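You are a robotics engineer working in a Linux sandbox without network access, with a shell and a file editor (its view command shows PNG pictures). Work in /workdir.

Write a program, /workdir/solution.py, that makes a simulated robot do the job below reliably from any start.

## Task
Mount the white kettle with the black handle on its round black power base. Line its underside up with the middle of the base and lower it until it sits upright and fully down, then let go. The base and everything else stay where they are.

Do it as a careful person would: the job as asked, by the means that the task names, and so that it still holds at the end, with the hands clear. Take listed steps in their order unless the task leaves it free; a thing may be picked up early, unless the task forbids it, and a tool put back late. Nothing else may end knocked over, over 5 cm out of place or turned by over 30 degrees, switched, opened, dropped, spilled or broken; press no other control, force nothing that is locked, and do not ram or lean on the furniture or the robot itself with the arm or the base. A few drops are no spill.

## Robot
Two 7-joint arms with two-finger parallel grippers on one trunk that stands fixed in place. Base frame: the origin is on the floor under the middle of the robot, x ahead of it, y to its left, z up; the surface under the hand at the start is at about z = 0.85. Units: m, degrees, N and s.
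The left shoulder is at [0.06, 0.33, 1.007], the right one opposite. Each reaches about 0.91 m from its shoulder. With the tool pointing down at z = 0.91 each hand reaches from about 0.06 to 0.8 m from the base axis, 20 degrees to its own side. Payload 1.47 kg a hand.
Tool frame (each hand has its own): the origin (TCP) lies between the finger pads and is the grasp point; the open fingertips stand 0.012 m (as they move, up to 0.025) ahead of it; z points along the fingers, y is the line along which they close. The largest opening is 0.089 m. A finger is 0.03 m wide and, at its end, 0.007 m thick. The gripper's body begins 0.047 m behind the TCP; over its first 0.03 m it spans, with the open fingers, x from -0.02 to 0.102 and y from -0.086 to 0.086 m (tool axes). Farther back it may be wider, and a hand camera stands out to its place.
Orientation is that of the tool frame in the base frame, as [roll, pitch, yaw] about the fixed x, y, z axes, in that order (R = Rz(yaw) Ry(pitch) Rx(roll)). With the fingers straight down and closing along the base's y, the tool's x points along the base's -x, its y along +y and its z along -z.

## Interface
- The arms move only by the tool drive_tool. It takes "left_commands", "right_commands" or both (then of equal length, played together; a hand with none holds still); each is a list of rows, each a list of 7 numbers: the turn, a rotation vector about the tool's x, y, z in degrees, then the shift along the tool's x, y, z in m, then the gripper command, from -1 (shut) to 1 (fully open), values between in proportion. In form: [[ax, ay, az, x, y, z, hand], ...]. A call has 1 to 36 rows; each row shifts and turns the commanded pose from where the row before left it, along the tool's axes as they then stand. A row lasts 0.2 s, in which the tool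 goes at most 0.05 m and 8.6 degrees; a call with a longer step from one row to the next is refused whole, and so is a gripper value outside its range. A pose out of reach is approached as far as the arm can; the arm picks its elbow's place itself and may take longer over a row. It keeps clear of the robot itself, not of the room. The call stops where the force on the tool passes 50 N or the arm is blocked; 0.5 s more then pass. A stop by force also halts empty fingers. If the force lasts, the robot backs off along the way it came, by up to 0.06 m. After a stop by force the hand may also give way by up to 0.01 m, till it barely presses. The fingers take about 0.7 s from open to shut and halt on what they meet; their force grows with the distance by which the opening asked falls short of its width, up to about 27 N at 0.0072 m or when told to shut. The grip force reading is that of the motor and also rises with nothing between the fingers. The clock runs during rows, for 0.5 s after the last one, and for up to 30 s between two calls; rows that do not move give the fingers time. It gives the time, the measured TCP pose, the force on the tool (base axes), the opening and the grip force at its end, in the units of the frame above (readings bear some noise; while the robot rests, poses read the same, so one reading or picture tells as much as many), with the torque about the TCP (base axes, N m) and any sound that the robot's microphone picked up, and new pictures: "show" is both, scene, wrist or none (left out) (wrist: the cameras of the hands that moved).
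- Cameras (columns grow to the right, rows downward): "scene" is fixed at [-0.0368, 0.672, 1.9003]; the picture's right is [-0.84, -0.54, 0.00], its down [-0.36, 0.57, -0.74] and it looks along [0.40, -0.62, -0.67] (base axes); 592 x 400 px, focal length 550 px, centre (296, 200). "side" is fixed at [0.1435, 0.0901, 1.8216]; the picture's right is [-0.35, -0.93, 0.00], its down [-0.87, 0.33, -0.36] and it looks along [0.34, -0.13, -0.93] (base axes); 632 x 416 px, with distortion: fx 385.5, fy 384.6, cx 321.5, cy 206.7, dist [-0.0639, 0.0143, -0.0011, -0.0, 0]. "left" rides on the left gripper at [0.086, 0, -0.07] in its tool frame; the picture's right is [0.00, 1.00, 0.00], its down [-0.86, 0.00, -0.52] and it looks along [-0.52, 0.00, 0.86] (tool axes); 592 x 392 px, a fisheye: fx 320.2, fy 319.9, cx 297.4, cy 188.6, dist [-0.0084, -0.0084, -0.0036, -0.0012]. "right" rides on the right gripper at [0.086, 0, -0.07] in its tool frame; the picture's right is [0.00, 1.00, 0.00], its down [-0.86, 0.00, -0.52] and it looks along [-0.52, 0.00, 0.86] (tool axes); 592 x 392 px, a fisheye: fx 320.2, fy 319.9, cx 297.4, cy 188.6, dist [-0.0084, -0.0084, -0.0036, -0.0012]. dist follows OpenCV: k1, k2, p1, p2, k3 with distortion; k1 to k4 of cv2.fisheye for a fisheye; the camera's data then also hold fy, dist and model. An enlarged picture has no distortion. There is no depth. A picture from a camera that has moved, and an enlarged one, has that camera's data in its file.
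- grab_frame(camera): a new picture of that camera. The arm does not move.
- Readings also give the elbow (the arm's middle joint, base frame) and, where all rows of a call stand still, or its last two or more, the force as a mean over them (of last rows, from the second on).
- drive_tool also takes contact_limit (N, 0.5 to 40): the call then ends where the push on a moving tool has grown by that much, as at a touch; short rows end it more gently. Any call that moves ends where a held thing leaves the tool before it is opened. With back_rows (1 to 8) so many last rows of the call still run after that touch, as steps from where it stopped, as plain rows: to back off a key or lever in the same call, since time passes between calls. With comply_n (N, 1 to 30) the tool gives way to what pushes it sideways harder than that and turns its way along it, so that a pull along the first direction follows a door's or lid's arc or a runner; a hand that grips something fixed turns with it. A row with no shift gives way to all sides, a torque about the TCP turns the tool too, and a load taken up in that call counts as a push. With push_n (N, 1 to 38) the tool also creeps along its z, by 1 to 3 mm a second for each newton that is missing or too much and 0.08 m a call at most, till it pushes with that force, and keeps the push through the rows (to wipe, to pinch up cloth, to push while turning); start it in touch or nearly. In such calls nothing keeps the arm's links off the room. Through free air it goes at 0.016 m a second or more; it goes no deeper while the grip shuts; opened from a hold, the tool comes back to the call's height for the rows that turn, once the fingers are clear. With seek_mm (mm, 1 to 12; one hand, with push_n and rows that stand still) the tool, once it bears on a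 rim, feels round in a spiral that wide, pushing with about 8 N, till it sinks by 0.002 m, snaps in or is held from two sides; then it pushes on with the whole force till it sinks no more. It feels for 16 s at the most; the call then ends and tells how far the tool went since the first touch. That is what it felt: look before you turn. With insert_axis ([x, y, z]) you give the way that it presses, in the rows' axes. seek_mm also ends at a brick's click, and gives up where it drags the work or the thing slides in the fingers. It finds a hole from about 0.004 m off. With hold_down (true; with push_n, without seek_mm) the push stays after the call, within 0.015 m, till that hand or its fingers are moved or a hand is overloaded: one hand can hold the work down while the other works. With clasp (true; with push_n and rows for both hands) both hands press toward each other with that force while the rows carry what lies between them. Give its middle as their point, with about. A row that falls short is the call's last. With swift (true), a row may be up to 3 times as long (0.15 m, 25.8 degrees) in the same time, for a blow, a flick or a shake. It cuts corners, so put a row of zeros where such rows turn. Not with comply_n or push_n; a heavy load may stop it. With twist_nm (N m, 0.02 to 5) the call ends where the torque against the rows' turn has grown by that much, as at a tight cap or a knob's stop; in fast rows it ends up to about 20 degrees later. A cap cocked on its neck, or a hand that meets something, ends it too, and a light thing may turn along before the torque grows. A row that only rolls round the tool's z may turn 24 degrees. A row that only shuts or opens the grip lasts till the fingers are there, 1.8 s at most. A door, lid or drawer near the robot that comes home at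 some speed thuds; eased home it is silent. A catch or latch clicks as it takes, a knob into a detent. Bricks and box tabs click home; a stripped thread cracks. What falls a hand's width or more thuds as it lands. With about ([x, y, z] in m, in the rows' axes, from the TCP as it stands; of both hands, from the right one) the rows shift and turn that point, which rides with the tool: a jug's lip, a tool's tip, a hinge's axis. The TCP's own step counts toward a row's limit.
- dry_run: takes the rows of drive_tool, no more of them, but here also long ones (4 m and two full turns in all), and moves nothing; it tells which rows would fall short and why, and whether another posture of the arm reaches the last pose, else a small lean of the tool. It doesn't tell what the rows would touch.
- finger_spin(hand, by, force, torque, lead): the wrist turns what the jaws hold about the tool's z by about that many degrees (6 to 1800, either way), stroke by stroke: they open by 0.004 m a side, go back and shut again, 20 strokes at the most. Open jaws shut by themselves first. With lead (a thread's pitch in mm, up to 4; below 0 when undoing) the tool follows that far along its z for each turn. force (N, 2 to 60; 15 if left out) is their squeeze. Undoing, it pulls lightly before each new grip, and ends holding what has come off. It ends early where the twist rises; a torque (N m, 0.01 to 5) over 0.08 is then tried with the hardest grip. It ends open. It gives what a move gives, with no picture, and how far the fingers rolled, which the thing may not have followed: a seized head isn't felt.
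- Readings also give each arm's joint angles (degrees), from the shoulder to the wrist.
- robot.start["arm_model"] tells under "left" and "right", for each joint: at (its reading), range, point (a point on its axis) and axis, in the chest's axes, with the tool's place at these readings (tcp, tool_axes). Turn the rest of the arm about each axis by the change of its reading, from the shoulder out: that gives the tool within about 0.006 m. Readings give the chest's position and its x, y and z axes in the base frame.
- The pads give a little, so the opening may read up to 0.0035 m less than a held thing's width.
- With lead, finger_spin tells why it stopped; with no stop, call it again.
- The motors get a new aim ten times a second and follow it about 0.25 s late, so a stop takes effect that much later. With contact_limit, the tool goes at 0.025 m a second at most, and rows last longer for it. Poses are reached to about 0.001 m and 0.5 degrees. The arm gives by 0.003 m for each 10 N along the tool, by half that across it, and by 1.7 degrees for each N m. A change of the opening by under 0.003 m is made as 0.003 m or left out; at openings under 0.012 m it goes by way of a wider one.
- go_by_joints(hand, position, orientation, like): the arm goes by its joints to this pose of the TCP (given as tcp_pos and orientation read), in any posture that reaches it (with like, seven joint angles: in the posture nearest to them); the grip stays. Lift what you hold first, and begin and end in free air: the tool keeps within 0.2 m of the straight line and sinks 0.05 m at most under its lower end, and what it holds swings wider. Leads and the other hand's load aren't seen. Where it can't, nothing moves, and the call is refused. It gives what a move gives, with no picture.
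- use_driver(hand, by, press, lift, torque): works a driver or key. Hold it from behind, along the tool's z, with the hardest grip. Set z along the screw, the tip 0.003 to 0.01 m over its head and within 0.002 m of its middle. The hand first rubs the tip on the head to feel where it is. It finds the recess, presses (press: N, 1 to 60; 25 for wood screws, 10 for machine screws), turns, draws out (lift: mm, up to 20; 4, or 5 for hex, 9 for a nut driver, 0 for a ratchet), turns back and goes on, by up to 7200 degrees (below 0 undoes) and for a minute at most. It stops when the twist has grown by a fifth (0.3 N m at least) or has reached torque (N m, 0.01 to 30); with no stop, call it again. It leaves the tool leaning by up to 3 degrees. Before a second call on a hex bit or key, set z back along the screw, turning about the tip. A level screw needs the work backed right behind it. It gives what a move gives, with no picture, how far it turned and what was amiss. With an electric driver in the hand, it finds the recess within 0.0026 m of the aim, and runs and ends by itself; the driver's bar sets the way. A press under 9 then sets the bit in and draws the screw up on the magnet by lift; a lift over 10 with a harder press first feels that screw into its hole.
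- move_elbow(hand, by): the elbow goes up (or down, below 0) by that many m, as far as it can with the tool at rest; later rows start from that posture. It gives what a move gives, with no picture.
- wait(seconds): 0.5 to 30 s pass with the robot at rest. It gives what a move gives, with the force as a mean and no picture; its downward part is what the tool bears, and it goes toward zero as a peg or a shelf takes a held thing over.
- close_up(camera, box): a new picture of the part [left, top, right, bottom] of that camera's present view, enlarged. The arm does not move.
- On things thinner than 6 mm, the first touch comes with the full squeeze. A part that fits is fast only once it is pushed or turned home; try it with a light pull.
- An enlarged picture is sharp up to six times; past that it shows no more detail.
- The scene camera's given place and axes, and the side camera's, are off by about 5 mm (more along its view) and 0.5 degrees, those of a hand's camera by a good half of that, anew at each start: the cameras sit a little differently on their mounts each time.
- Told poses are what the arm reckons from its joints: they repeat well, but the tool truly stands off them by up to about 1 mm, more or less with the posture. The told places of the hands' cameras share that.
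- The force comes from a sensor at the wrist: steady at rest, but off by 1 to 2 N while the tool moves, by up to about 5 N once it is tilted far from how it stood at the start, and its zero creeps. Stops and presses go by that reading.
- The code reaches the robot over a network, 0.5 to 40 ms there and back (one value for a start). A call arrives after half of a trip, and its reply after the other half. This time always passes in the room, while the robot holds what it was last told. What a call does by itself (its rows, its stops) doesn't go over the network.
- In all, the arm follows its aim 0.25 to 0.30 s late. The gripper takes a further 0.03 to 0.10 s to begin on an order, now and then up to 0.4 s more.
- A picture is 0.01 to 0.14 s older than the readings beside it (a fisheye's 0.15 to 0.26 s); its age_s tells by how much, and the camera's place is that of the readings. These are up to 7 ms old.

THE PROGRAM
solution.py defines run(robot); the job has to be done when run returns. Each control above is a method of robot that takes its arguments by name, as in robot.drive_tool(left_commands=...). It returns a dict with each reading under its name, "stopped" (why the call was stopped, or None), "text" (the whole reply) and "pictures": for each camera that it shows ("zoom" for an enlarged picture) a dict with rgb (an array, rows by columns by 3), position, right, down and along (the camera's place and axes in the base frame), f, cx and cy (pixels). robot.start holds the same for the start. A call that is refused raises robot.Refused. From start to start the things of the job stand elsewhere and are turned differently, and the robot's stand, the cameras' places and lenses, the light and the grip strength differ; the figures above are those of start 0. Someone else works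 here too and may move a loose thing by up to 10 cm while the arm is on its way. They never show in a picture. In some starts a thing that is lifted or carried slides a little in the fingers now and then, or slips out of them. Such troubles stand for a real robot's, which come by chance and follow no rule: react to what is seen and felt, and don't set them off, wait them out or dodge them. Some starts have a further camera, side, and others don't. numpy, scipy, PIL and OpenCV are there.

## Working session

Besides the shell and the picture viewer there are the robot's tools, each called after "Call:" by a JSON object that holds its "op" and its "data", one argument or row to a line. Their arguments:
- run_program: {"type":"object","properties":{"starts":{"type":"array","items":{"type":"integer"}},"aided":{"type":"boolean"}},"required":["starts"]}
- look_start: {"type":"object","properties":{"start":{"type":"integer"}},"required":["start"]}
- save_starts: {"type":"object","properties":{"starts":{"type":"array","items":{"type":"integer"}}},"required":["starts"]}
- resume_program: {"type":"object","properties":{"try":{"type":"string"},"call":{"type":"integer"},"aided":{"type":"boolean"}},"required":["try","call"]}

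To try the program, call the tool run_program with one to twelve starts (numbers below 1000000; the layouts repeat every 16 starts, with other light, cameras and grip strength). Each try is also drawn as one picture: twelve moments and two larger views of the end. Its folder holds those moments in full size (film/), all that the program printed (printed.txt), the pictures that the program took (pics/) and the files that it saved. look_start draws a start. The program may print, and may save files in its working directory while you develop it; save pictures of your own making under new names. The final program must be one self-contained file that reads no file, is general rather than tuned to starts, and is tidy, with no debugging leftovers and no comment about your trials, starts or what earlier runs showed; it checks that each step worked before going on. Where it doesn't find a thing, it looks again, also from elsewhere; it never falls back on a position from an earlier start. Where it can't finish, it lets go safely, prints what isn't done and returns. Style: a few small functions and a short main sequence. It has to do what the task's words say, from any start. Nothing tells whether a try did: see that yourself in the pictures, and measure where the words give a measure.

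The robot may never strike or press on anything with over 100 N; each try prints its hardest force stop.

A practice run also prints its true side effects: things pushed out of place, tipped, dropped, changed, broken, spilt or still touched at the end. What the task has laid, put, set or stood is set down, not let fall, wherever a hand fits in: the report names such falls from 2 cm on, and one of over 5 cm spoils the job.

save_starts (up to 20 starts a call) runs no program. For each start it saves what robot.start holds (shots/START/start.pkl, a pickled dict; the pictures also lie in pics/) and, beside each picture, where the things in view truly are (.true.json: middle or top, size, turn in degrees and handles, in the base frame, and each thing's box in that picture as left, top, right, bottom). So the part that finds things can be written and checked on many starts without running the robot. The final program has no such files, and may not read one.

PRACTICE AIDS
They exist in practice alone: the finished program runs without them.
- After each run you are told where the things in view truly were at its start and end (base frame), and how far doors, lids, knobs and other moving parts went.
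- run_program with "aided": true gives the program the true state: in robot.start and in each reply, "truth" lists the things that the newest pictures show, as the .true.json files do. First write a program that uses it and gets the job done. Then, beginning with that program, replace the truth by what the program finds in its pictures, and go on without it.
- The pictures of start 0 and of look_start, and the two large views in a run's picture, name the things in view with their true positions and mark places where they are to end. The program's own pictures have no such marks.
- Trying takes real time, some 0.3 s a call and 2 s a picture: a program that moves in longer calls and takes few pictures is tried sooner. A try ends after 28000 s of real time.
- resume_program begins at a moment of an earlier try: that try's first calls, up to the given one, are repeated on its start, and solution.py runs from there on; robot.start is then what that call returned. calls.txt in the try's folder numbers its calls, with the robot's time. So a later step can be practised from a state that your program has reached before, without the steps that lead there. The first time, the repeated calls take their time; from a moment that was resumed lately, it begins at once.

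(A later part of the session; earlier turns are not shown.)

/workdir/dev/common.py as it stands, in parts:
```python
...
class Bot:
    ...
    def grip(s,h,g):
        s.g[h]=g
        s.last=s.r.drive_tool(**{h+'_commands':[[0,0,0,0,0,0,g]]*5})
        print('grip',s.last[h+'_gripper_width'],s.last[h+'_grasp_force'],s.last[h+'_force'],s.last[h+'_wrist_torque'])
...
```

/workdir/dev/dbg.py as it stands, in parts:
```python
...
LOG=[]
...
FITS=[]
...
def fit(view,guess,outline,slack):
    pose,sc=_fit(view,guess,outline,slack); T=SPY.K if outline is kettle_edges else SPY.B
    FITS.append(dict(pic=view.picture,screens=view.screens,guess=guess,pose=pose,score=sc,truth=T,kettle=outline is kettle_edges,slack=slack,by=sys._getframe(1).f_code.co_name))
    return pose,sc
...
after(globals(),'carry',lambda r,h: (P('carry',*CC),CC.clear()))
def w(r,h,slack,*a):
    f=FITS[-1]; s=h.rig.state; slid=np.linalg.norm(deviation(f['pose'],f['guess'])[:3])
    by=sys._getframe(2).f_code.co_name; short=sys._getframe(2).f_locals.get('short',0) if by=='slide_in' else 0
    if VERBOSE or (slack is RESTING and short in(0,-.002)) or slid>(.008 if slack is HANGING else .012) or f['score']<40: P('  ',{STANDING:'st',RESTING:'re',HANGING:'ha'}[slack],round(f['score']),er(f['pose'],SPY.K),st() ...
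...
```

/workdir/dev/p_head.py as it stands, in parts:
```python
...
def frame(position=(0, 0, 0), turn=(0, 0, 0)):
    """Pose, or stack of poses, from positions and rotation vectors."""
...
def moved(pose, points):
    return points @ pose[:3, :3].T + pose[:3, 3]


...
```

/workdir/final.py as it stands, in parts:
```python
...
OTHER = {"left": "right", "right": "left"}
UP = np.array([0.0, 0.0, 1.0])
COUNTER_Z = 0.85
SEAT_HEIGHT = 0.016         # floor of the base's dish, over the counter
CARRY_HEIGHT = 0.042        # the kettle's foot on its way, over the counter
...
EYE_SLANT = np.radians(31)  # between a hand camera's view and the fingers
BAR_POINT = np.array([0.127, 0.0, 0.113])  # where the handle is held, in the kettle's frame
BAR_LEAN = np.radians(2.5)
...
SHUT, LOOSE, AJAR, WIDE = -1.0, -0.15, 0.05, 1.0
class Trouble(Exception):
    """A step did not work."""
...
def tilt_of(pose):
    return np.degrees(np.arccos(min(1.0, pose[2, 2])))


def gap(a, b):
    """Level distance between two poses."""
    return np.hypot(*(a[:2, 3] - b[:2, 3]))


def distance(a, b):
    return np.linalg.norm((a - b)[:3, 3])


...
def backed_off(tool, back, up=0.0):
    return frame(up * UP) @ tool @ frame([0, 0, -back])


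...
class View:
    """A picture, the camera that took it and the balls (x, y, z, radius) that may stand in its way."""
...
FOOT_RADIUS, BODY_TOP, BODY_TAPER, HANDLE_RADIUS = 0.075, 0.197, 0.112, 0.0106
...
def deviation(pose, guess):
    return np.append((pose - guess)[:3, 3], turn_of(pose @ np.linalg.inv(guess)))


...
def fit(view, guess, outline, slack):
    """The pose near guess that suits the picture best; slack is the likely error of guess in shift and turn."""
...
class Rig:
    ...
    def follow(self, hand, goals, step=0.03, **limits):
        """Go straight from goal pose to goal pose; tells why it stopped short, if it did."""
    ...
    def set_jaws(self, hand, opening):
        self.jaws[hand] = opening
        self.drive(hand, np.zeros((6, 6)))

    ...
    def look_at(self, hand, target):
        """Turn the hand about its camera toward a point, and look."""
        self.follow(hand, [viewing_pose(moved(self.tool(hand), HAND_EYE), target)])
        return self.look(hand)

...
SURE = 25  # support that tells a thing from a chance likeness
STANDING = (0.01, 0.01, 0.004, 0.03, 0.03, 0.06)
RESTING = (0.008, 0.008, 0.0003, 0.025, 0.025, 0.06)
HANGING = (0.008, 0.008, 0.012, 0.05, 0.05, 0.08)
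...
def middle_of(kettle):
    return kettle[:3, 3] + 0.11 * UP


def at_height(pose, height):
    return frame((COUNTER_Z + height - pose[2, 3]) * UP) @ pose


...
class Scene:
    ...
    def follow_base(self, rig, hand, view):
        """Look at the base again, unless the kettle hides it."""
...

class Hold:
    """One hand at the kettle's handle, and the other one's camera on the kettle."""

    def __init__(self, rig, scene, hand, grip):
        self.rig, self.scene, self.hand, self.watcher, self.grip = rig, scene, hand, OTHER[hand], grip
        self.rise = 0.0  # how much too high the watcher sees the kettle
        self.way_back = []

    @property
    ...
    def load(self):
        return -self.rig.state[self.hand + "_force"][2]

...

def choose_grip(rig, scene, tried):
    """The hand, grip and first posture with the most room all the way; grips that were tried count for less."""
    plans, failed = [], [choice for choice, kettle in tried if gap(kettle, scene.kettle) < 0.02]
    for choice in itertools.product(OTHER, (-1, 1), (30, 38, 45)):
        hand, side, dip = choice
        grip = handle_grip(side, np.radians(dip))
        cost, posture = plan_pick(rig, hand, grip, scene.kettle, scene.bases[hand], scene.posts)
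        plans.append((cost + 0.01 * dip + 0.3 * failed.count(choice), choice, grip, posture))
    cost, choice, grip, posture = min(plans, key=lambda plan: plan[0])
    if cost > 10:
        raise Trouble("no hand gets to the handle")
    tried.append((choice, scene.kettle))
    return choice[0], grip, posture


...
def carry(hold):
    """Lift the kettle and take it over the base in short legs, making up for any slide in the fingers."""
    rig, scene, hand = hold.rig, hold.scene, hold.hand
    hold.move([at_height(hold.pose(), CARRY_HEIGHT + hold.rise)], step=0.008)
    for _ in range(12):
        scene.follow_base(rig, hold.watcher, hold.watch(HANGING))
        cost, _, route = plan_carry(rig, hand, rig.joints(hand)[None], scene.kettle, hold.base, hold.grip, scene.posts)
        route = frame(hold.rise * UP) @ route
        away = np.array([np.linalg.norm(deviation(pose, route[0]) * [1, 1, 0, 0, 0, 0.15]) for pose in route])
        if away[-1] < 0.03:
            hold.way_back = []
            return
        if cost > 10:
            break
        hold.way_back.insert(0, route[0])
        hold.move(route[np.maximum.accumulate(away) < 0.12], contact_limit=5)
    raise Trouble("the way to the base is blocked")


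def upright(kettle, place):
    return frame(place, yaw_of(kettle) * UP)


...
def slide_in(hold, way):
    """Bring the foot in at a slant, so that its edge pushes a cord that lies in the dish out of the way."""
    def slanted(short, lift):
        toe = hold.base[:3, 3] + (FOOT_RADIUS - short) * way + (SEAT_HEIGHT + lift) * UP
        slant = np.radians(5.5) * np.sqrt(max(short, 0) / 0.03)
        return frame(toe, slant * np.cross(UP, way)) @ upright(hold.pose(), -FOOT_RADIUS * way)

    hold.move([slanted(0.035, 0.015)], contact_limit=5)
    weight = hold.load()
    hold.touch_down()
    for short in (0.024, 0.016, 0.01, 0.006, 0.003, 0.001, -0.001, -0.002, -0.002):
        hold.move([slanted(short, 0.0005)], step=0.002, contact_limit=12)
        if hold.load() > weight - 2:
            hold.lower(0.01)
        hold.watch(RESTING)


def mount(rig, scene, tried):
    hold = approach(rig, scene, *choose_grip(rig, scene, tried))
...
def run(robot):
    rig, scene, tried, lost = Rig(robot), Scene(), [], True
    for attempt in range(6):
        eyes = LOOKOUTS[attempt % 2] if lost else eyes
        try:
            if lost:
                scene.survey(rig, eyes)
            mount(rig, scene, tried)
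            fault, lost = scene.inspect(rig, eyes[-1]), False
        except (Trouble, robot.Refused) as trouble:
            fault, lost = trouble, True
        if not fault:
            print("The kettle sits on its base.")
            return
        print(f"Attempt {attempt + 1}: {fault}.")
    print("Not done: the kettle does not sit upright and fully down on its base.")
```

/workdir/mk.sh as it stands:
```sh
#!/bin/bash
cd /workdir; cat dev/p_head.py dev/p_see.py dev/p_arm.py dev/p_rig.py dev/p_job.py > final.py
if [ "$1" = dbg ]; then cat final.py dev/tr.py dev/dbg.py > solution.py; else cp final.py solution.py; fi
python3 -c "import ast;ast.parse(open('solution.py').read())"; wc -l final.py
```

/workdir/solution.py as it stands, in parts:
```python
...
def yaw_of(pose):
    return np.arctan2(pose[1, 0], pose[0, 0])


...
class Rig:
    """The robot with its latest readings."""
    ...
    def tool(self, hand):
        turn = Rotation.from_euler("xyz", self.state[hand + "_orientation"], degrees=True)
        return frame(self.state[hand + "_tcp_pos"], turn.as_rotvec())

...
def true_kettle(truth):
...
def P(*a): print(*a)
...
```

Call:
{"op": "run_program", "data": {
  "starts": [111],
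  "aided": true
}}

```text
start 111: the program ran to its end; ended at 500 s after 211 calls; force stops 0; side effects: none; picture: runs/029_start111/film.png
truly, at the start (base frame, m): kettle middle [0.447, 0.084, 0.948], turned 0.0 degrees; kettle base top [0.844, 0.04, 0.867], turned -1.0 degrees; kettle lid middle [0.419, 0.084, 1.049], turned to -0.0 degrees (shut 0.0, open 82.0); kettle switch middle [0.472, -0.013, 0.872], turned to -0.0 degrees (shut 0.0, open 14.0); measuring jug middle [0.598, -0.165, 0.922], turned -90.0 degrees; rice bowl middle [0.615, 0.315, 0.884], turned -90.0 degrees; saucer middle [0.665, 0.167, 0.86], turned -90.0 degrees
truly, at the end (base frame, m): kettle middle [0.475, 0.087, 0.948], turned 4.0 degrees; kettle base top [0.844, 0.04, 0.867], turned -1.0 degrees; kettle lid middle [0.447, 0.085, 1.049], turned to -0.0 degrees (shut 0.0, open 82.0); kettle switch middle [0.506, -0.008, 0.872], turned to 0.0 degrees (shut 0.0, open 14.0); saucer middle [0.665, 0.167, 0.86], turned -90.0 degrees; measuring jug middle [0.598, -0.165, 0.922], turned -90.0 degrees; rice bowl middle [0.615, 0.315, 0.884], turned -90.0 degrees; kitchen scale tare button middle [0.775, 0.221, 0.869], slid to -0.0 (shut 0.0, open 0.002); kettle base middle [0.844, 0.04, 0.861], turned -1.0 degrees; kettle base cord middle [0.91, 0.123, 0.884]; kitchen scale middle [0.865, 0.27, 0.859], turned -94.0 degrees; kettle base plug middle [0.988, 0.09, 0.965], turned -90.0 degrees; electric pot heat dial middle [0.693, -0.33, 0.902], turned to 210.0 degrees (shut 210.0, open 0.0)
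truly, parts that move: kettle lid turns from 0 (shut) to 82 (open) degrees: -0 at the start, -0 to -0 on the way, -0 at the end; kettle switch turns from 0 (shut) to 14 (open) degrees: -0 at the start, -0 to -0 on the way, 0 at the end; kitchen scale tare button slides from 0 (shut) to 2 (open) mm: -0 at the start, -0 to -0 on the way, -0 at the end; electric pot heat dial turns from 210 (shut) to 0 (open) degrees: 210 at the start, 210 to 210 on the way, 210 at the end
ed [-0.5, 0.2, -9.3]
dip 45 z 0.105 back 0.0045 [124.  -2. 108.] gf 21 22.7/108 | lift 23.0/108 side 23.0/108 jerk 23.0/108 23.0/108 23.0/108 23.0/108
   stop drive_tool stopped in row 14 (right hand): the force on the tool change [-0.1, 0.2, -6.7]
dip 38 z 0.105 back 0.008 [124.  -6. 109.] gf 21 22.7/109 | lift 23.0/110 side 23.0/109 jerk 23.0/109 23.0/109 23.8/109 24.5/109
   stop drive_tool stopped in row 14 (right hand): the force on the tool change [0.4, -0.5, -7.0]
dip 38 z 0.105 back 0.0045 [124.  -3. 107.] gf 21 22.7/107 | lift 23.0/107 side 23.0/107 jerk 23.0/107 23.0/107 23.8/107 23.0/146
   stop drive_tool stopped in row 3 (right hand): the force on the tool changed [-0.6, -0.1, -5.5]
dip 30 z 0.105 back 0.0045 [124.  -4. 107.] gf 21 22.7/107 | lift 23.0/108 side 24.1/111 jerk 24.1/110 24.5/111 25.2/111 26.3/112
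   stop drive_tool stopped in row 11 (right hand): the force on the tool change [-0.2, -0.1, -0.3]
   stop drive_tool stopped in row 11 (right hand): the force on the tool change [-0.2, 0.0, -9.1]
dip 38 z 0.095 back 0.0045 [125.  -3.  98.] gf 21 22.7/98 | lift 23.0/98 side 24.1/105 jerk 24.1/105 24.1/105 24.5/106 24.5/106
   stop drive_tool stopped in row 15 (right hand): the force on the tool change [-0.2, -0.1, -8.8]
dip 38 z 0.085 back 0.0045 [125.  -3.  88.] gf 21 24.8/88 | lift 24.8/88 side 24.8/88 jerk 24.8/88 24.8/89 25.6/88 26.3/89
   stop drive_tool stopped in row 14 (right hand): the force on the tool change [-0.2, -0.8, -6.1]
dip 38 z 0.115 back 0.0045 [123.  -5. 117.] gf 21 22.7/117 | lift 23.0/118 side 23.0/118 jerk 23.0/122 23.0/121 23.8/121 24.1/124
   stop drive_tool stopped in row 12 (right hand): the force on the tool change [0.1, -0.3, -7.5]
dip 38 z 0.13 back 0.0045 [122.  -3. 133.] gf 21 22.7/133 | lift 23.0/133 side 23.0/132 jerk 23.0/133 23.0/136 23.0/136 24.1/136
   stop drive_tool stopped in row 14 (right hand): the force on the tool change [0.6, 0.1, -7.3]
dip 45 z 0.113 back 0.0045 [124.  -3. 116.] gf 21 22.7/116 | lift 23.0/116 side 23.0/116 jerk 23.0/116 23.0/116 23.0/116 23.0/116
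   stop drive_tool stopped in row 14 (right hand): the force on the tool change [0.2, -0.2, -6.0]
dip 50 z 0.113 back 0.0045 [124.  -4. 116.] gf 21 23.0/116 | lift 25.9/139 side 25.9/139 jerk 25.9/139 25.6/139 25.6/139 24.8/139
   stop drive_tool stopped in row 7 (right hand): the force on the tool changed [0.6, -0.1, -6.3]
   stop drive_tool stopped in row 8 (right hand): the force on the tool changed [0.1, -0.2, -0.3]
time 499.7
```

```bash
cd /workdir && grep -v stop runs/029_start111/printed.txt
```

```text
survey e[0 4 0] 0.1 0 [3, 7] 3 cord None
dip 45 z 0.105 back 0.008 [124.  -5. 110.] gf 21 23.0/110 | lift 23.0/111 side 23.0/111 jerk 23.0/111 23.0/111 23.0/111 23.0/111
dip 45 z 0.113 back 0.008 [123.  -5. 119.] gf 21 23.0/119 | lift 23.0/140 side 23.0/140 jerk 23.0/140 23.0/140 23.0/140 23.0/140
dip 45 z 0.105 back 0.0045 [124.  -2. 108.] gf 21 22.7/108 | lift 23.0/108 side 23.0/108 jerk 23.0/108 23.0/108 23.0/108 23.0/108
dip 38 z 0.105 back 0.008 [124.  -6. 109.] gf 21 22.7/109 | lift 23.0/110 side 23.0/109 jerk 23.0/109 23.0/109 23.8/109 24.5/109
dip 38 z 0.105 back 0.0045 [124.  -3. 107.] gf 21 22.7/107 | lift 23.0/107 side 23.0/107 jerk 23.0/107 23.0/107 23.8/107 23.0/146
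dip 30 z 0.105 back 0.0045 [124.  -4. 107.] gf 21 22.7/107 | lift 23.0/108 side 24.1/111 jerk 24.1/110 24.5/111 25.2/111 26.3/112
dip 38 z 0.095 back 0.0045 [125.  -3.  98.] gf 21 22.7/98 | lift 23.0/98 side 24.1/105 jerk 24.1/105 24.1/105 24.5/106 24.5/106
dip 38 z 0.085 back 0.0045 [125.  -3.  88.] gf 21 24.8/88 | lift 24.8/88 side 24.8/88 jerk 24.8/88 24.8/89 25.6/88 26.3/89
dip 38 z 0.115 back 0.0045 [123.  -5. 117.] gf 21 22.7/117 | lift 23.0/118 side 23.0/118 jerk 23.0/122 23.0/121 23.8/121 24.1/124
dip 38 z 0.13 back 0.0045 [122.  -3. 133.] gf 21 22.7/133 | lift 23.0/133 side 23.0/132 jerk 23.0/133 23.0/136 23.0/136 24.1/136
dip 45 z 0.113 back 0.0045 [124.  -3. 116.] gf 21 22.7/116 | lift 23.0/116 side 23.0/116 jerk 23.0/116 23.0/116 23.0/116 23.0/116
dip 50 z 0.113 back 0.0045 [124.  -4. 116.] gf 21 23.0/116 | lift 25.9/139 side 25.9/139 jerk 25.9/139 25.6/139 25.6/139 24.8/139
time 499.7
```

```bash
cd /workdir && cat > dev/exp2.py <<'E'


def _run(robot):
    rig=Rig(robot); s=robot.start
    K=true_kettle(s['truth']) if s.get('truth') else None
    if K is None:
        robot.grab_frame(camera='right'); K=SPY.K
    for h in XH:
        T=rig.tool(h); G=np.linalg.inv(K)@T
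        P(h,s[h+'_tcp_pos'],s[h+'_orientation'],'q',s[h+'_joint angles'],'F',s[h+'_force'],'w',s[h+'_gripper_width'],s.get('stopped'))
        P('  K',(K[:3,3]*1000).round(),round(np.degrees(yaw_of(K))),'up',(K[:3,2]*57.3).round(),'inK',(G[:3,3]*1000).round(),'y',(G[:3,1]*57.3).round(),'dip',round(np.degrees(-np.arcsin(G[2,2]))))
        P(s['text'][-400:])
XH=['left']
E
./mk.sh dbg; cat dev/exp2.py >> solution.py
```

```text
852 final.py
```

Call:
{"op": "resume_program", "data": {
  "try": "027_start104",
  "call": 41,
  "aided": true
}}

```text
start 104: the program ran to its end; ended at 74 s after 0 calls; force stops 0; side effects: kettle is still touched; picture: runs/030_start104/film.png
truly, at the start (base frame, m): kettle middle [0.268, 0.08, 0.948], turned 5.0 degrees; kettle base top [0.773, 0.048, 0.867], turned -110.0 degrees; kettle lid middle [0.24, 0.078, 1.049], turned to -0.0 degrees (shut 0.0, open 82.0); measuring jug middle [0.498, -0.115, 0.922], turned -90.0 degrees; rice bowl middle [0.515, 0.365, 0.884], turned -90.0 degrees; kettle switch middle [0.301, -0.014, 0.872], turned to -0.0 degrees (shut 0.0, open 14.0); saucer middle [0.565, 0.217, 0.86], turned -90.0 degrees; electric pot heat dial middle [0.593, -0.28, 0.902], turned to 210.0 degrees (shut 210.0, open 0.0); kitchen scale tare button middle [0.675, 0.271, 0.869], slid to -0.0 (shut 0.0, open 0.002); electric pot lid middle [0.723, -0.28, 1.065], turned -90.0 degrees; teaspoon middle [0.485, 0.605, 0.857], turned -68.0 degrees; ramekin middle [0.648, 0.525, 0.901], turned -90.0 degrees; electric pot middle [0.723, -0.28, 0.945], turned -90.0 degrees; kitchen scale middle [0.765, 0.32, 0.859], turned -94.0 degrees
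truly, at the end (base frame, m): kettle middle [0.336, 0.099, 0.966], turned 22.0 degrees; kettle base top [0.773, 0.048, 0.867], turned -110.0 degrees; kettle lid middle [0.294, 0.079, 1.059], turned to -0.0 degrees (shut 0.0, open 82.0); kettle switch middle [0.406, 0.026, 0.892], turned to -0.0 degrees (shut 0.0, open 14.0); saucer middle [0.565, 0.217, 0.86], turned -90.0 degrees; measuring jug middle [0.498, -0.115, 0.922], turned -90.0 degrees; rice bowl middle [0.515, 0.365, 0.884], turned -90.0 degrees; kitchen scale tare button middle [0.675, 0.271, 0.869], slid to -0.0 (shut 0.0, open 0.002); kettle base middle [0.773, 0.048, 0.861], turned -110.0 degrees; kitchen scale middle [0.765, 0.32, 0.859], turned -94.0 degrees
truly, parts that move: kettle lid turns from 0 (shut) to 82 (open) degrees: -0 at the start, -0 to -0 on the way, -0 at the end; kettle switch turns from 0 (shut) to 14 (open) degrees: -0 at the start, -0 to -0 on the way, -0 at the end; electric pot heat dial turns from 210 (shut) to 0 (open) degrees: 210 at the start, 210 to 210 on the way, 210 at the end; kitchen scale tare button slides from 0 (shut) to 2 (open) mm: -0 at the start, -0 to -0 on the way, -0 at the end
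left [0.4146, 0.1314, 1.0133] [-178.4, -44.7, -71.4] q [67.5, -47.9, -48.5, 154.4, -3.5, 28.7, -48.2] F [1.2, 0.9, -5.6] w 0.0326 stopped in row 16 (left hand): the force on the tool changed by as much as was asked; the commanded pose now lies on the row's line, as far along as the tool got
  K [323.  98. 864.] 21 up [-9. -6. 56.] inK [123.   3. 129.] y [-56.   2.   9.] dip 42
.8, 131.1, 108.3]
right_elbow: [0.0691, -0.4889, 1.2589]
left joints allow a turn about the tool's z of: [170.0, -270.0]
chest position: [0.0001, 0.0001, 1.007]
chest axes: [[1.0, 0.0, -0.0001], [0.0, 1.0, -0.0001], [0.0001, 0.0001, 1.0]]
stopped in row 16 (left hand): the force on the tool changed by as much as was asked; the commanded pose now lies on the row's line, as far along as the tool got
time 74.4
```

Call:
{"op": "resume_program", "data": {
  "try": "027_start104",
  "call": 47,
  "aided": true
}}

```text
start 104: the program ran to its end; ended at 85 s after 0 calls; force stops 0; side effects: kettle is still touched; picture: runs/031_start104/film.png
truly, at the start (base frame, m): kettle middle [0.268, 0.08, 0.948], turned 5.0 degrees; kettle base top [0.773, 0.048, 0.867], turned -110.0 degrees; kettle lid middle [0.24, 0.078, 1.049], turned to -0.0 degrees (shut 0.0, open 82.0); measuring jug middle [0.498, -0.115, 0.922], turned -90.0 degrees; rice bowl middle [0.515, 0.365, 0.884], turned -90.0 degrees; kettle switch middle [0.301, -0.014, 0.872], turned to -0.0 degrees (shut 0.0, open 14.0); saucer middle [0.565, 0.217, 0.86], turned -90.0 degrees; electric pot heat dial middle [0.593, -0.28, 0.902], turned to 210.0 degrees (shut 210.0, open 0.0); kitchen scale tare button middle [0.675, 0.271, 0.869], slid to -0.0 (shut 0.0, open 0.002); electric pot lid middle [0.723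, -0.28, 1.065], turned -90.0 degrees; teaspoon middle [0.485, 0.605, 0.857], turned -68.0 degrees; ramekin middle [0.648, 0.525, 0.901], turned -90.0 degrees; electric pot middle [0.723, -0.28, 0.945], turned -90.0 degrees; kitchen scale middle [0.765, 0.32, 0.859], turned -94.0 degrees
truly, at the end (base frame, m): kettle middle [0.433, 0.123, 0.977], turned 38.0 degrees; kettle base top [0.773, 0.048, 0.867], turned -110.0 degrees; kettle lid middle [0.415, 0.097, 1.077], turned to -0.0 degrees (shut 0.0, open 82.0); kettle switch middle [0.507, 0.069, 0.892], turned to 0.0 degrees (shut 0.0, open 14.0); saucer middle [0.565, 0.217, 0.86], turned -90.0 degrees; rice bowl middle [0.515, 0.365, 0.884], turned -90.0 degrees; kitchen scale tare button middle [0.675, 0.271, 0.869], slid to -0.0 (shut 0.0, open 0.002); measuring jug middle [0.498, -0.115, 0.922], turned -90.0 degrees; kitchen scale middle [0.765, 0.32, 0.859], turned -94.0 degrees; kettle base middle [0.773, 0.048, 0.861], turned -110.0 degrees; kettle base plug middle [0.888, 0.14, 0.965], turned -90.0 degrees; ramekin middle [0.648, 0.525, 0.901], turned -90.0 degrees; kettle base cord middle [0.883, 0.086, 0.873]
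truly, parts that move: kettle lid turns from 0 (shut) to 82 (open) degrees: -0 at the start, -0 to -0 on the way, -0 at the end; kettle switch turns from 0 (shut) to 14 (open) degrees: -0 at the start, -0 to -0 on the way, 0 at the end; electric pot heat dial turns from 210 (shut) to 0 (open) degrees: 210 at the start, 210 to 210 on the way, 210 at the end; kitchen scale tare button slides from 0 (shut) to 2 (open) mm: -0 at the start, -0 to -0 on the way, -0 at the end
left [0.5008, 0.183, 1.0249] [-176.8, -40.1, -58.2] q [65.4, -34.7, -51.2, 143.1, -2.5, 27.8, -43.2] F [0.1, 0.1, -8.9] w 0.0235 None
  K [403. 113. 879.] 38 up [ 3. -5. 57.] inK [123.  10. 143.] y [-57.   4.  -2.] dip 44

right_force: [-0.2, -0.9, 0.2]
right_wrist_torque: [0.04, -0.06, -0.03]
right_gripper_width: 0.0887
right_grasp_force: 0.0
right_joint angles: [73.2, -36.0, -58.2, 63.0, 9.4, 127.3, 110.4]
right_elbow: [0.0591, -0.4859, 1.2599]
left joints allow a turn about the tool's z of: [170.0, -250.0]
chest position: [0.0001, 0.0, 1.007]
chest axes: [[1.0, 0.0, -0.0001], [0.0, 1.0, 0.0], [0.0001, 0.0, 1.0]]
time 85.0
```

Call:
{"op": "resume_program", "data": {
  "try": "027_start104",
  "call": 53,
  "aided": true
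}}

```text
start 104: the program ran to its end; ended at 96 s after 0 calls; force stops 0; side effects: kettle is still touched; picture: runs/032_start104/film.png
truly, at the start (base frame, m): kettle middle [0.268, 0.08, 0.948], turned 5.0 degrees; kettle base top [0.773, 0.048, 0.867], turned -110.0 degrees; kettle lid middle [0.24, 0.078, 1.049], turned to -0.0 degrees (shut 0.0, open 82.0); measuring jug middle [0.498, -0.115, 0.922], turned -90.0 degrees; rice bowl middle [0.515, 0.365, 0.884], turned -90.0 degrees; kettle switch middle [0.301, -0.014, 0.872], turned to -0.0 degrees (shut 0.0, open 14.0); saucer middle [0.565, 0.217, 0.86], turned -90.0 degrees; electric pot heat dial middle [0.593, -0.28, 0.902], turned to 210.0 degrees (shut 210.0, open 0.0); kitchen scale tare button middle [0.675, 0.271, 0.869], slid to -0.0 (shut 0.0, open 0.002); electric pot lid middle [0.723, -0.28, 1.065], turned -90.0 degrees; teaspoon middle [0.485, 0.605, 0.857], turned -68.0 degrees; ramekin middle [0.648, 0.525, 0.901], turned -90.0 degrees; electric pot middle [0.723, -0.28, 0.945], turned -90.0 degrees; kitchen scale middle [0.765, 0.32, 0.859], turned -94.0 degrees
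truly, at the end (base frame, m): kettle middle [0.538, 0.114, 0.971], turned 56.0 degrees; kettle base top [0.773, 0.048, 0.867], turned -110.0 degrees; kettle lid middle [0.523, 0.076, 1.067], turned to -0.0 degrees (shut 0.0, open 82.0); saucer middle [0.565, 0.217, 0.86], turned -90.0 degrees; kettle switch middle [0.632, 0.092, 0.89], turned to -0.0 degrees (shut 0.0, open 14.0); kitchen scale tare button middle [0.675, 0.271, 0.869], slid to -0.0 (shut 0.0, open 0.002); rice bowl middle [0.515, 0.365, 0.884], turned -90.0 degrees; kitchen scale middle [0.765, 0.32, 0.859], turned -94.0 degrees; kettle base middle [0.773, 0.048, 0.861], turned -110.0 degrees; kettle base plug middle [0.888, 0.14, 0.965], turned -90.0 degrees; measuring jug middle [0.498, -0.115, 0.922], turned -90.0 degrees; kettle base cord middle [0.883, 0.086, 0.873]; ramekin middle [0.648, 0.525, 0.901], turned -90.0 degrees; funnel middle [0.975, 0.2, 1.112], turned -90.0 degrees; electric pot plug middle [0.888, -0.08, 0.965], turned -90.0 degrees; electric pot cord middle [0.847, -0.117, 0.872]
truly, parts that move: kettle lid turns from 0 (shut) to 82 (open) degrees: -0 at the start, -0 to -0 on the way, -0 at the end; kettle switch turns from 0 (shut) to 14 (open) degrees: -0 at the start, -0 to -0 on the way, -0 at the end; electric pot heat dial turns from 210 (shut) to 0 (open) degrees: 210 at the start, 210 to 210 on the way, 210 at the end; kitchen scale tare button slides from 0 (shut) to 2 (open) mm: -0 at the start, -0 to -0 on the way, -0 at the end
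left [0.5786, 0.1895, 1.0316] [-168.3, -41.5, -48.2] q [64.9, -17.3, -50.4, 136.8, 0.7, 13.4, -33.6] F [0.2, -0.2, -8.8] w 0.0231 None
  K [520. 103. 870.] 56 up [ 0. -8. 57.] inK [123.  14. 147.] y [-57.   6.  -3.] dip 42
force: [-0.7, -1.0, 0.2]
right_wrist_torque: [0.05, -0.1, -0.05]
right_gripper_width: 0.0887
right_grasp_force: 0.0
right_joint angles: [65.7, -35.2, -55.6, 67.9, 10.0, 119.6, 114.3]
right_elbow: [0.0401, -0.4789, 1.2639]
left joints allow a turn about the tool's z of: [190.0, -230.0]
chest position: [0.0001, 0.0, 1.007]
chest axes: [[1.0, 0.0, -0.0001], [0.0, 1.0, -0.0001], [0.0001, 0.0001, 1.0]]
time 95.6
```

```bash
cd /workdir && python3 - <<'E'
import pickle,numpy as np
exec(open('dev/p_head.py').read())
np.set_printoptions(suppress=True,linewidth=220,precision=1)
L=pickle.load(open('runs/029_start111/log.pkl','rb'))
for i,l in enumerate(L[:-1]):
    n=L[i+1]
    if n['name']=='drive_tool' and 'set_jaws' in n['by'] and n['args'].get('right_commands',[[0]*7])[0][6]==-1:
        T=frame(l['right_tcp_pos'],Rotation.from_euler('xyz',l['right_orientation'],degrees=True).as_rotvec()); G=np.linalg.inv(l['K'])@T
        print(i,round(np.degrees(-np.arcsin(G[2,2]))),(G[:3,3]*1000).round(),l['right_force'],(l['stopped'] or '')[:20],(moved(np.linalg.inv(G),np.array([.1,0,.1825]))*1000).round())
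E
```

```text
23 45 [125.  -5. 111.] [0.2, -0.1, -0.3]  [ 55. -22. -48.]
39 45 [125.  -6. 118.] [-0.2, 0.1, -0.4]  [ 50. -22. -42.]
55 45 [126.  -4. 108.] [1.4, -1.1, 0.2]  [ 57. -23. -51.]
71 38 [126.  -6. 109.] [-0.3, -0.2, -0.3]  [ 63. -22. -42.]
87 38 [126.  -3. 108.] [-0.2, -0.1, -0.5]  [ 62. -22. -44.]
103 30 [126.  -4. 107.] [-0.1, -0.2, -0.4]  [ 68. -23. -35.]
119 38 [127.  -3.  98.] [-0.2, -0.1, -0.2]  [ 70. -23. -50.]
135 38 [127.  -3.  87.] [0.1, -0.2, -0.3]  [ 79. -24. -57.]
151 38 [125.  -4. 117.] [-0.1, 0.0, -0.4]  [ 55. -22. -38.]
167 38 [125.  -3. 132.] [0.0, -0.2, -0.4]  [ 42. -22. -29.]
183 45 [126.  -3. 116.] [0.7, -0.6, -0.4]  [ 50. -23. -45.]
199 50 [126.  -4. 117.] [1.8, -1.8, 1.3]  [ 46. -24. -48.]
```

```bash
cd /workdir && python3 - <<'E'
def sub(f,a,b):
    s=open(f).read(); assert s.count(a)==1,(f,a,s.count(a)); open(f,'w').write(s.replace(a,b))
sub('dev/p_head.py','np.array([0.127, 0.0, 0.113])','np.array([0.127, 0.0, 0.105])')
J='dev/p_job.py'
s=open(J).read()
a=s.index('class Hold:'); b=s.index('def choose_grip')
s=s[:a]+'''# How the kettle may move in the fingers: not at all, sliding down, or tipping about the grip.
SLIPS = np.array([frame(BAR_POINT - drop * UP, [0, tip, 0]) @ frame(-BAR_POINT)
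                  for drop, tip in [(0, 0), (0.015, 0), (0.03, 0), (0.01, -0.16), (0.01, 0.12)]])


class Hold:
    """One hand at the kettle's handle, and the other one's camera on the kettle."""

    def __init__(self, rig, scene, hand, grip):
        self.rig, self.scene, self.hand, self.watcher = rig, scene, hand, OTHER[hand]
        self.grip = self.first_grip = grip
        self.rise = 0.0  # how much too high the watcher sees the kettle
        self.way_back = []

    @property
    def base(self):
        return self.scene.bases[self.watcher]

    def pose(self):
        return self.rig.tool(self.hand) @ np.linalg.inv(self.grip)

    def opening(self):
        return self.rig.state[self.hand + "_gripper_width"]

    def load(self):
        return -self.rig.state[self.hand + "_force"][2]

    def gripping(self):
        return self.rig.jaws[self.hand] == SHUT and self.opening() > 0.017

    def slipping(self):
        """Whether the handle has pried the fingers apart or slid far."""
        return self.opening() > 0.027 or distance(self.grip, self.first_grip) > 0.022

    def move(self, kettle_poses, step=0.005, **limits):
        return self.rig.follow(self.hand, [pose @ self.grip for pose in kettle_poses], step, **limits)

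    def watch(self, guesses, slack):
        """See how the kettle lies in the hand now, favouring the first guess; gives the view."""
        view = self.rig.look_at(self.watcher, middle_of(guesses[0]))
        if not self.gripping() or self.opening() > 0.036:
            raise Trouble("the handle is not held")
        zoom = self.rig.zoom(self.watcher, view, middle_of(guesses[0]), 0.19)
        for widening in (1, 2.5):
            fits = [fit(zoom, guess, kettle_edges, np.multiply(slack, widening)) for guess in guesses]
            kettle, score = max(fits, key=lambda found: found[1] + 10 * (found is fits[0]))
            if score > SURE:
                self.scene.kettle, self.grip = kettle, np.linalg.inv(kettle) @ self.rig.tool(self.hand)
                return view
        raise Trouble("the kettle is not seen in the hand")

    def watch_resting(self):
        """Likewise, knowing that the lowest point of its foot is on the floor of the dish."""
        slant = np.radians(max(0, tilt_of(self.pose()) - 0.7))
        self.watch([at_height(self.pose(), SEAT_HEIGHT + FOOT_RADIUS * np.sin(slant))], RESTING)

    def close(self):
        """Grip the handle's upright."""
        standing = self.scene.kettle
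        self.rig.set_jaws(self.hand, SHUT)
        self.watch([self.pose()], STANDING)
        self.first_grip, self.rise = self.grip, self.pose()[2, 3] - standing[2, 3]

    def lower(self, depth):
        """Lower the kettle till it rests on something; tells whether it does."""
        return self.move([frame(-depth * UP) @ self.pose()], step=0.0015, contact_limit=5)

    def touch_down(self):
        """Lower the kettle onto the base and see where it rests."""
        if not self.lower(self.pose()[2, 3] - COUNTER_Z - SEAT_HEIGHT + 0.012):
            raise Trouble("the kettle did not meet the base")
        self.watch_resting()

    def release(self):
        """Set the kettle down if it still hangs, open the fingers and draw them out of the handle."""
        if self.gripping():
            if self.way_back:
                self.move(self.way_back, contact_limit=8)
            self.lower(0.07)
        clear = backed_off(self.rig.tool(self.hand), 0.07)
        for opening in (LOOSE, LOOSE, AJAR, AJAR):
            self.rig.set_jaws(self.hand, opening)
            if not self.rig.follow(self.hand, [clear], 0.005, contact_limit=8):
                return
        raise Trouble("the fingers are caught in the handle")


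'''+s[b:]
open(J,'w').write(s)
sub(J,'''    """The hand, grip and first posture with the most room all the way; grips that were tried count for less."""''',
'''    """The hand, grip and first posture with the most room all the way; steep and untried grips are preferred."""''')
sub(J,'cost + 0.01 * dip +','cost - 0.01 * dip +')
sub(J,'''    hold.move([at_height(hold.pose(), CARRY_HEIGHT + hold.rise)], step=0.008)
    for _ in range(12):
        scene.follow_base(rig, hold.watcher, hold.watch(HANGING))
''','''    start = at_height(hold.pose(), CARRY_HEIGHT + hold.rise)
    hold.move([start])
    for _ in range(12):
        scene.follow_base(rig, hold.watcher, hold.watch(hold.pose() @ SLIPS, HANGING))
        if hold.slipping() and gap(scene.kettle, start) < gap(scene.kettle, hold.base):
            raise Trouble("the handle slipped in the fingers")
''')
sub(J,'''        hold.watch(RESTING)


def mount''','''        hold.watch_resting()


def mount''')
sub(J,'for attempt in range(6):','for attempt in range(8):')
D='dev/dbg.py'
sub(D,'def w(r,h,slack,*a):\n    f=FITS[-1];','def w(r,h,guesses,slack):\n    f=next(f for f in FITS[::-1] if f["pose"] is h.scene.kettle); f=dict(f,guess=guesses[0]);')
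sub(D,"by=sys._getframe(2).f_code.co_name; short=sys._getframe(2).f_locals.get('short',0) if by=='slide_in' else 0","by=sys._getframe(3).f_code.co_name; short=sys._getframe(3).f_locals.get('short',0) if by=='slide_in' else 0")
sub(D,"by=sys._getframe(1).f_code.co_name))","by=sys._getframe(1).f_code.co_name,n=len(LOG)))")
E
./mk.sh; cat > dev/slp.py <<'E'
import pickle,sys,glob,time,numpy as np
exec(open('final.py').read())
np.set_printoptions(suppress=True,linewidth=220,precision=1)
rng=np.random.default_rng(1); R=[]
F=[(d,f) for d in sorted(glob.glob('runs/02[568]*/fits.pkl')) for f in pickle.load(open(d,'rb')) if f['kettle'] and f['truth'] is not None and tuple(f['slack'])==HANGING]
for d,f in F[int(sys.argv[1])::4]:
    v=View(f['pic'],f['screens']); ref=f['pose']; row=[]
    for kind in (0,1):
        drop,tip=(0,0) if kind==0 else (rng.uniform(.005,.035),rng.choice([0,-1,.7])*rng.uniform(.05,.22))
        slip=frame(BAR_POINT-drop*UP,[rng.normal(0,.03)*kind,tip,0])@frame(-BAR_POINT)
        g=ref@np.linalg.inv(slip) if kind else f['guess']
        fits=[fit(v,x,kettle_edges,HANGING) for x in g@SLIPS]
        new=max(fits,key=lambda found: found[1]+10*(found is fits[0])); old=fits[0] if fits[0][1]>SURE else fit(v,g,kettle_edges,np.multiply(HANGING,2.5))
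        for p,s in (old,new):
            e=deviation(p,ref); row+=[np.linalg.norm(e[:3])*1000,np.degrees(np.linalg.norm(e[3:5])),s/f['score']]
    R.append(row)
    if row[3]>5 or row[9]>10 or row[10]>3: print(d[5:-9],round(f['score']),np.array(row))
R=np.array(R); print(len(R)); print('med',np.median(R,0)); print('p90',np.percentile(R,90,0)); print('max',R.max(0))
E
(time python3 dev/slp.py 0) > /tmp/a.txt 2>&1 & python3 dev/slp.py 2; wait; cat /tmp/a.txt
```

```text
871 final.py
026_start13 106 [  0.    0.    1.    0.    0.    1.  103.2   9.5  -0.1  11.4   4.5   0.1]
34
med [0.  0.  1.  0.  0.  1.  2.1 0.6 0.9 0.5 0.1 1. ]
p90 [ 0.   0.   1.   0.   0.   1.  35.6  7.2  1.   3.3  0.7  1. ]
max [  0.    0.    1.    0.    0.    1.  103.2  10.2   1.   11.4   4.5   1. ]
34
med [0.  0.  1.  0.  0.  1.  1.2 0.3 1.  0.6 0.1 1. ]
p90 [ 0.   0.   1.   0.   0.   1.  39.   9.4  1.   2.2  0.6  1. ]
max [ 0.   0.   1.   0.   0.   1.  79.  20.1  1.   5.3  1.6  1. ]

real	2m36.452s
user	2m31.893s
sys	0m0.446s
```

```bash
cd /workdir && ./mk.sh dbg
```

```text
871 final.py
```

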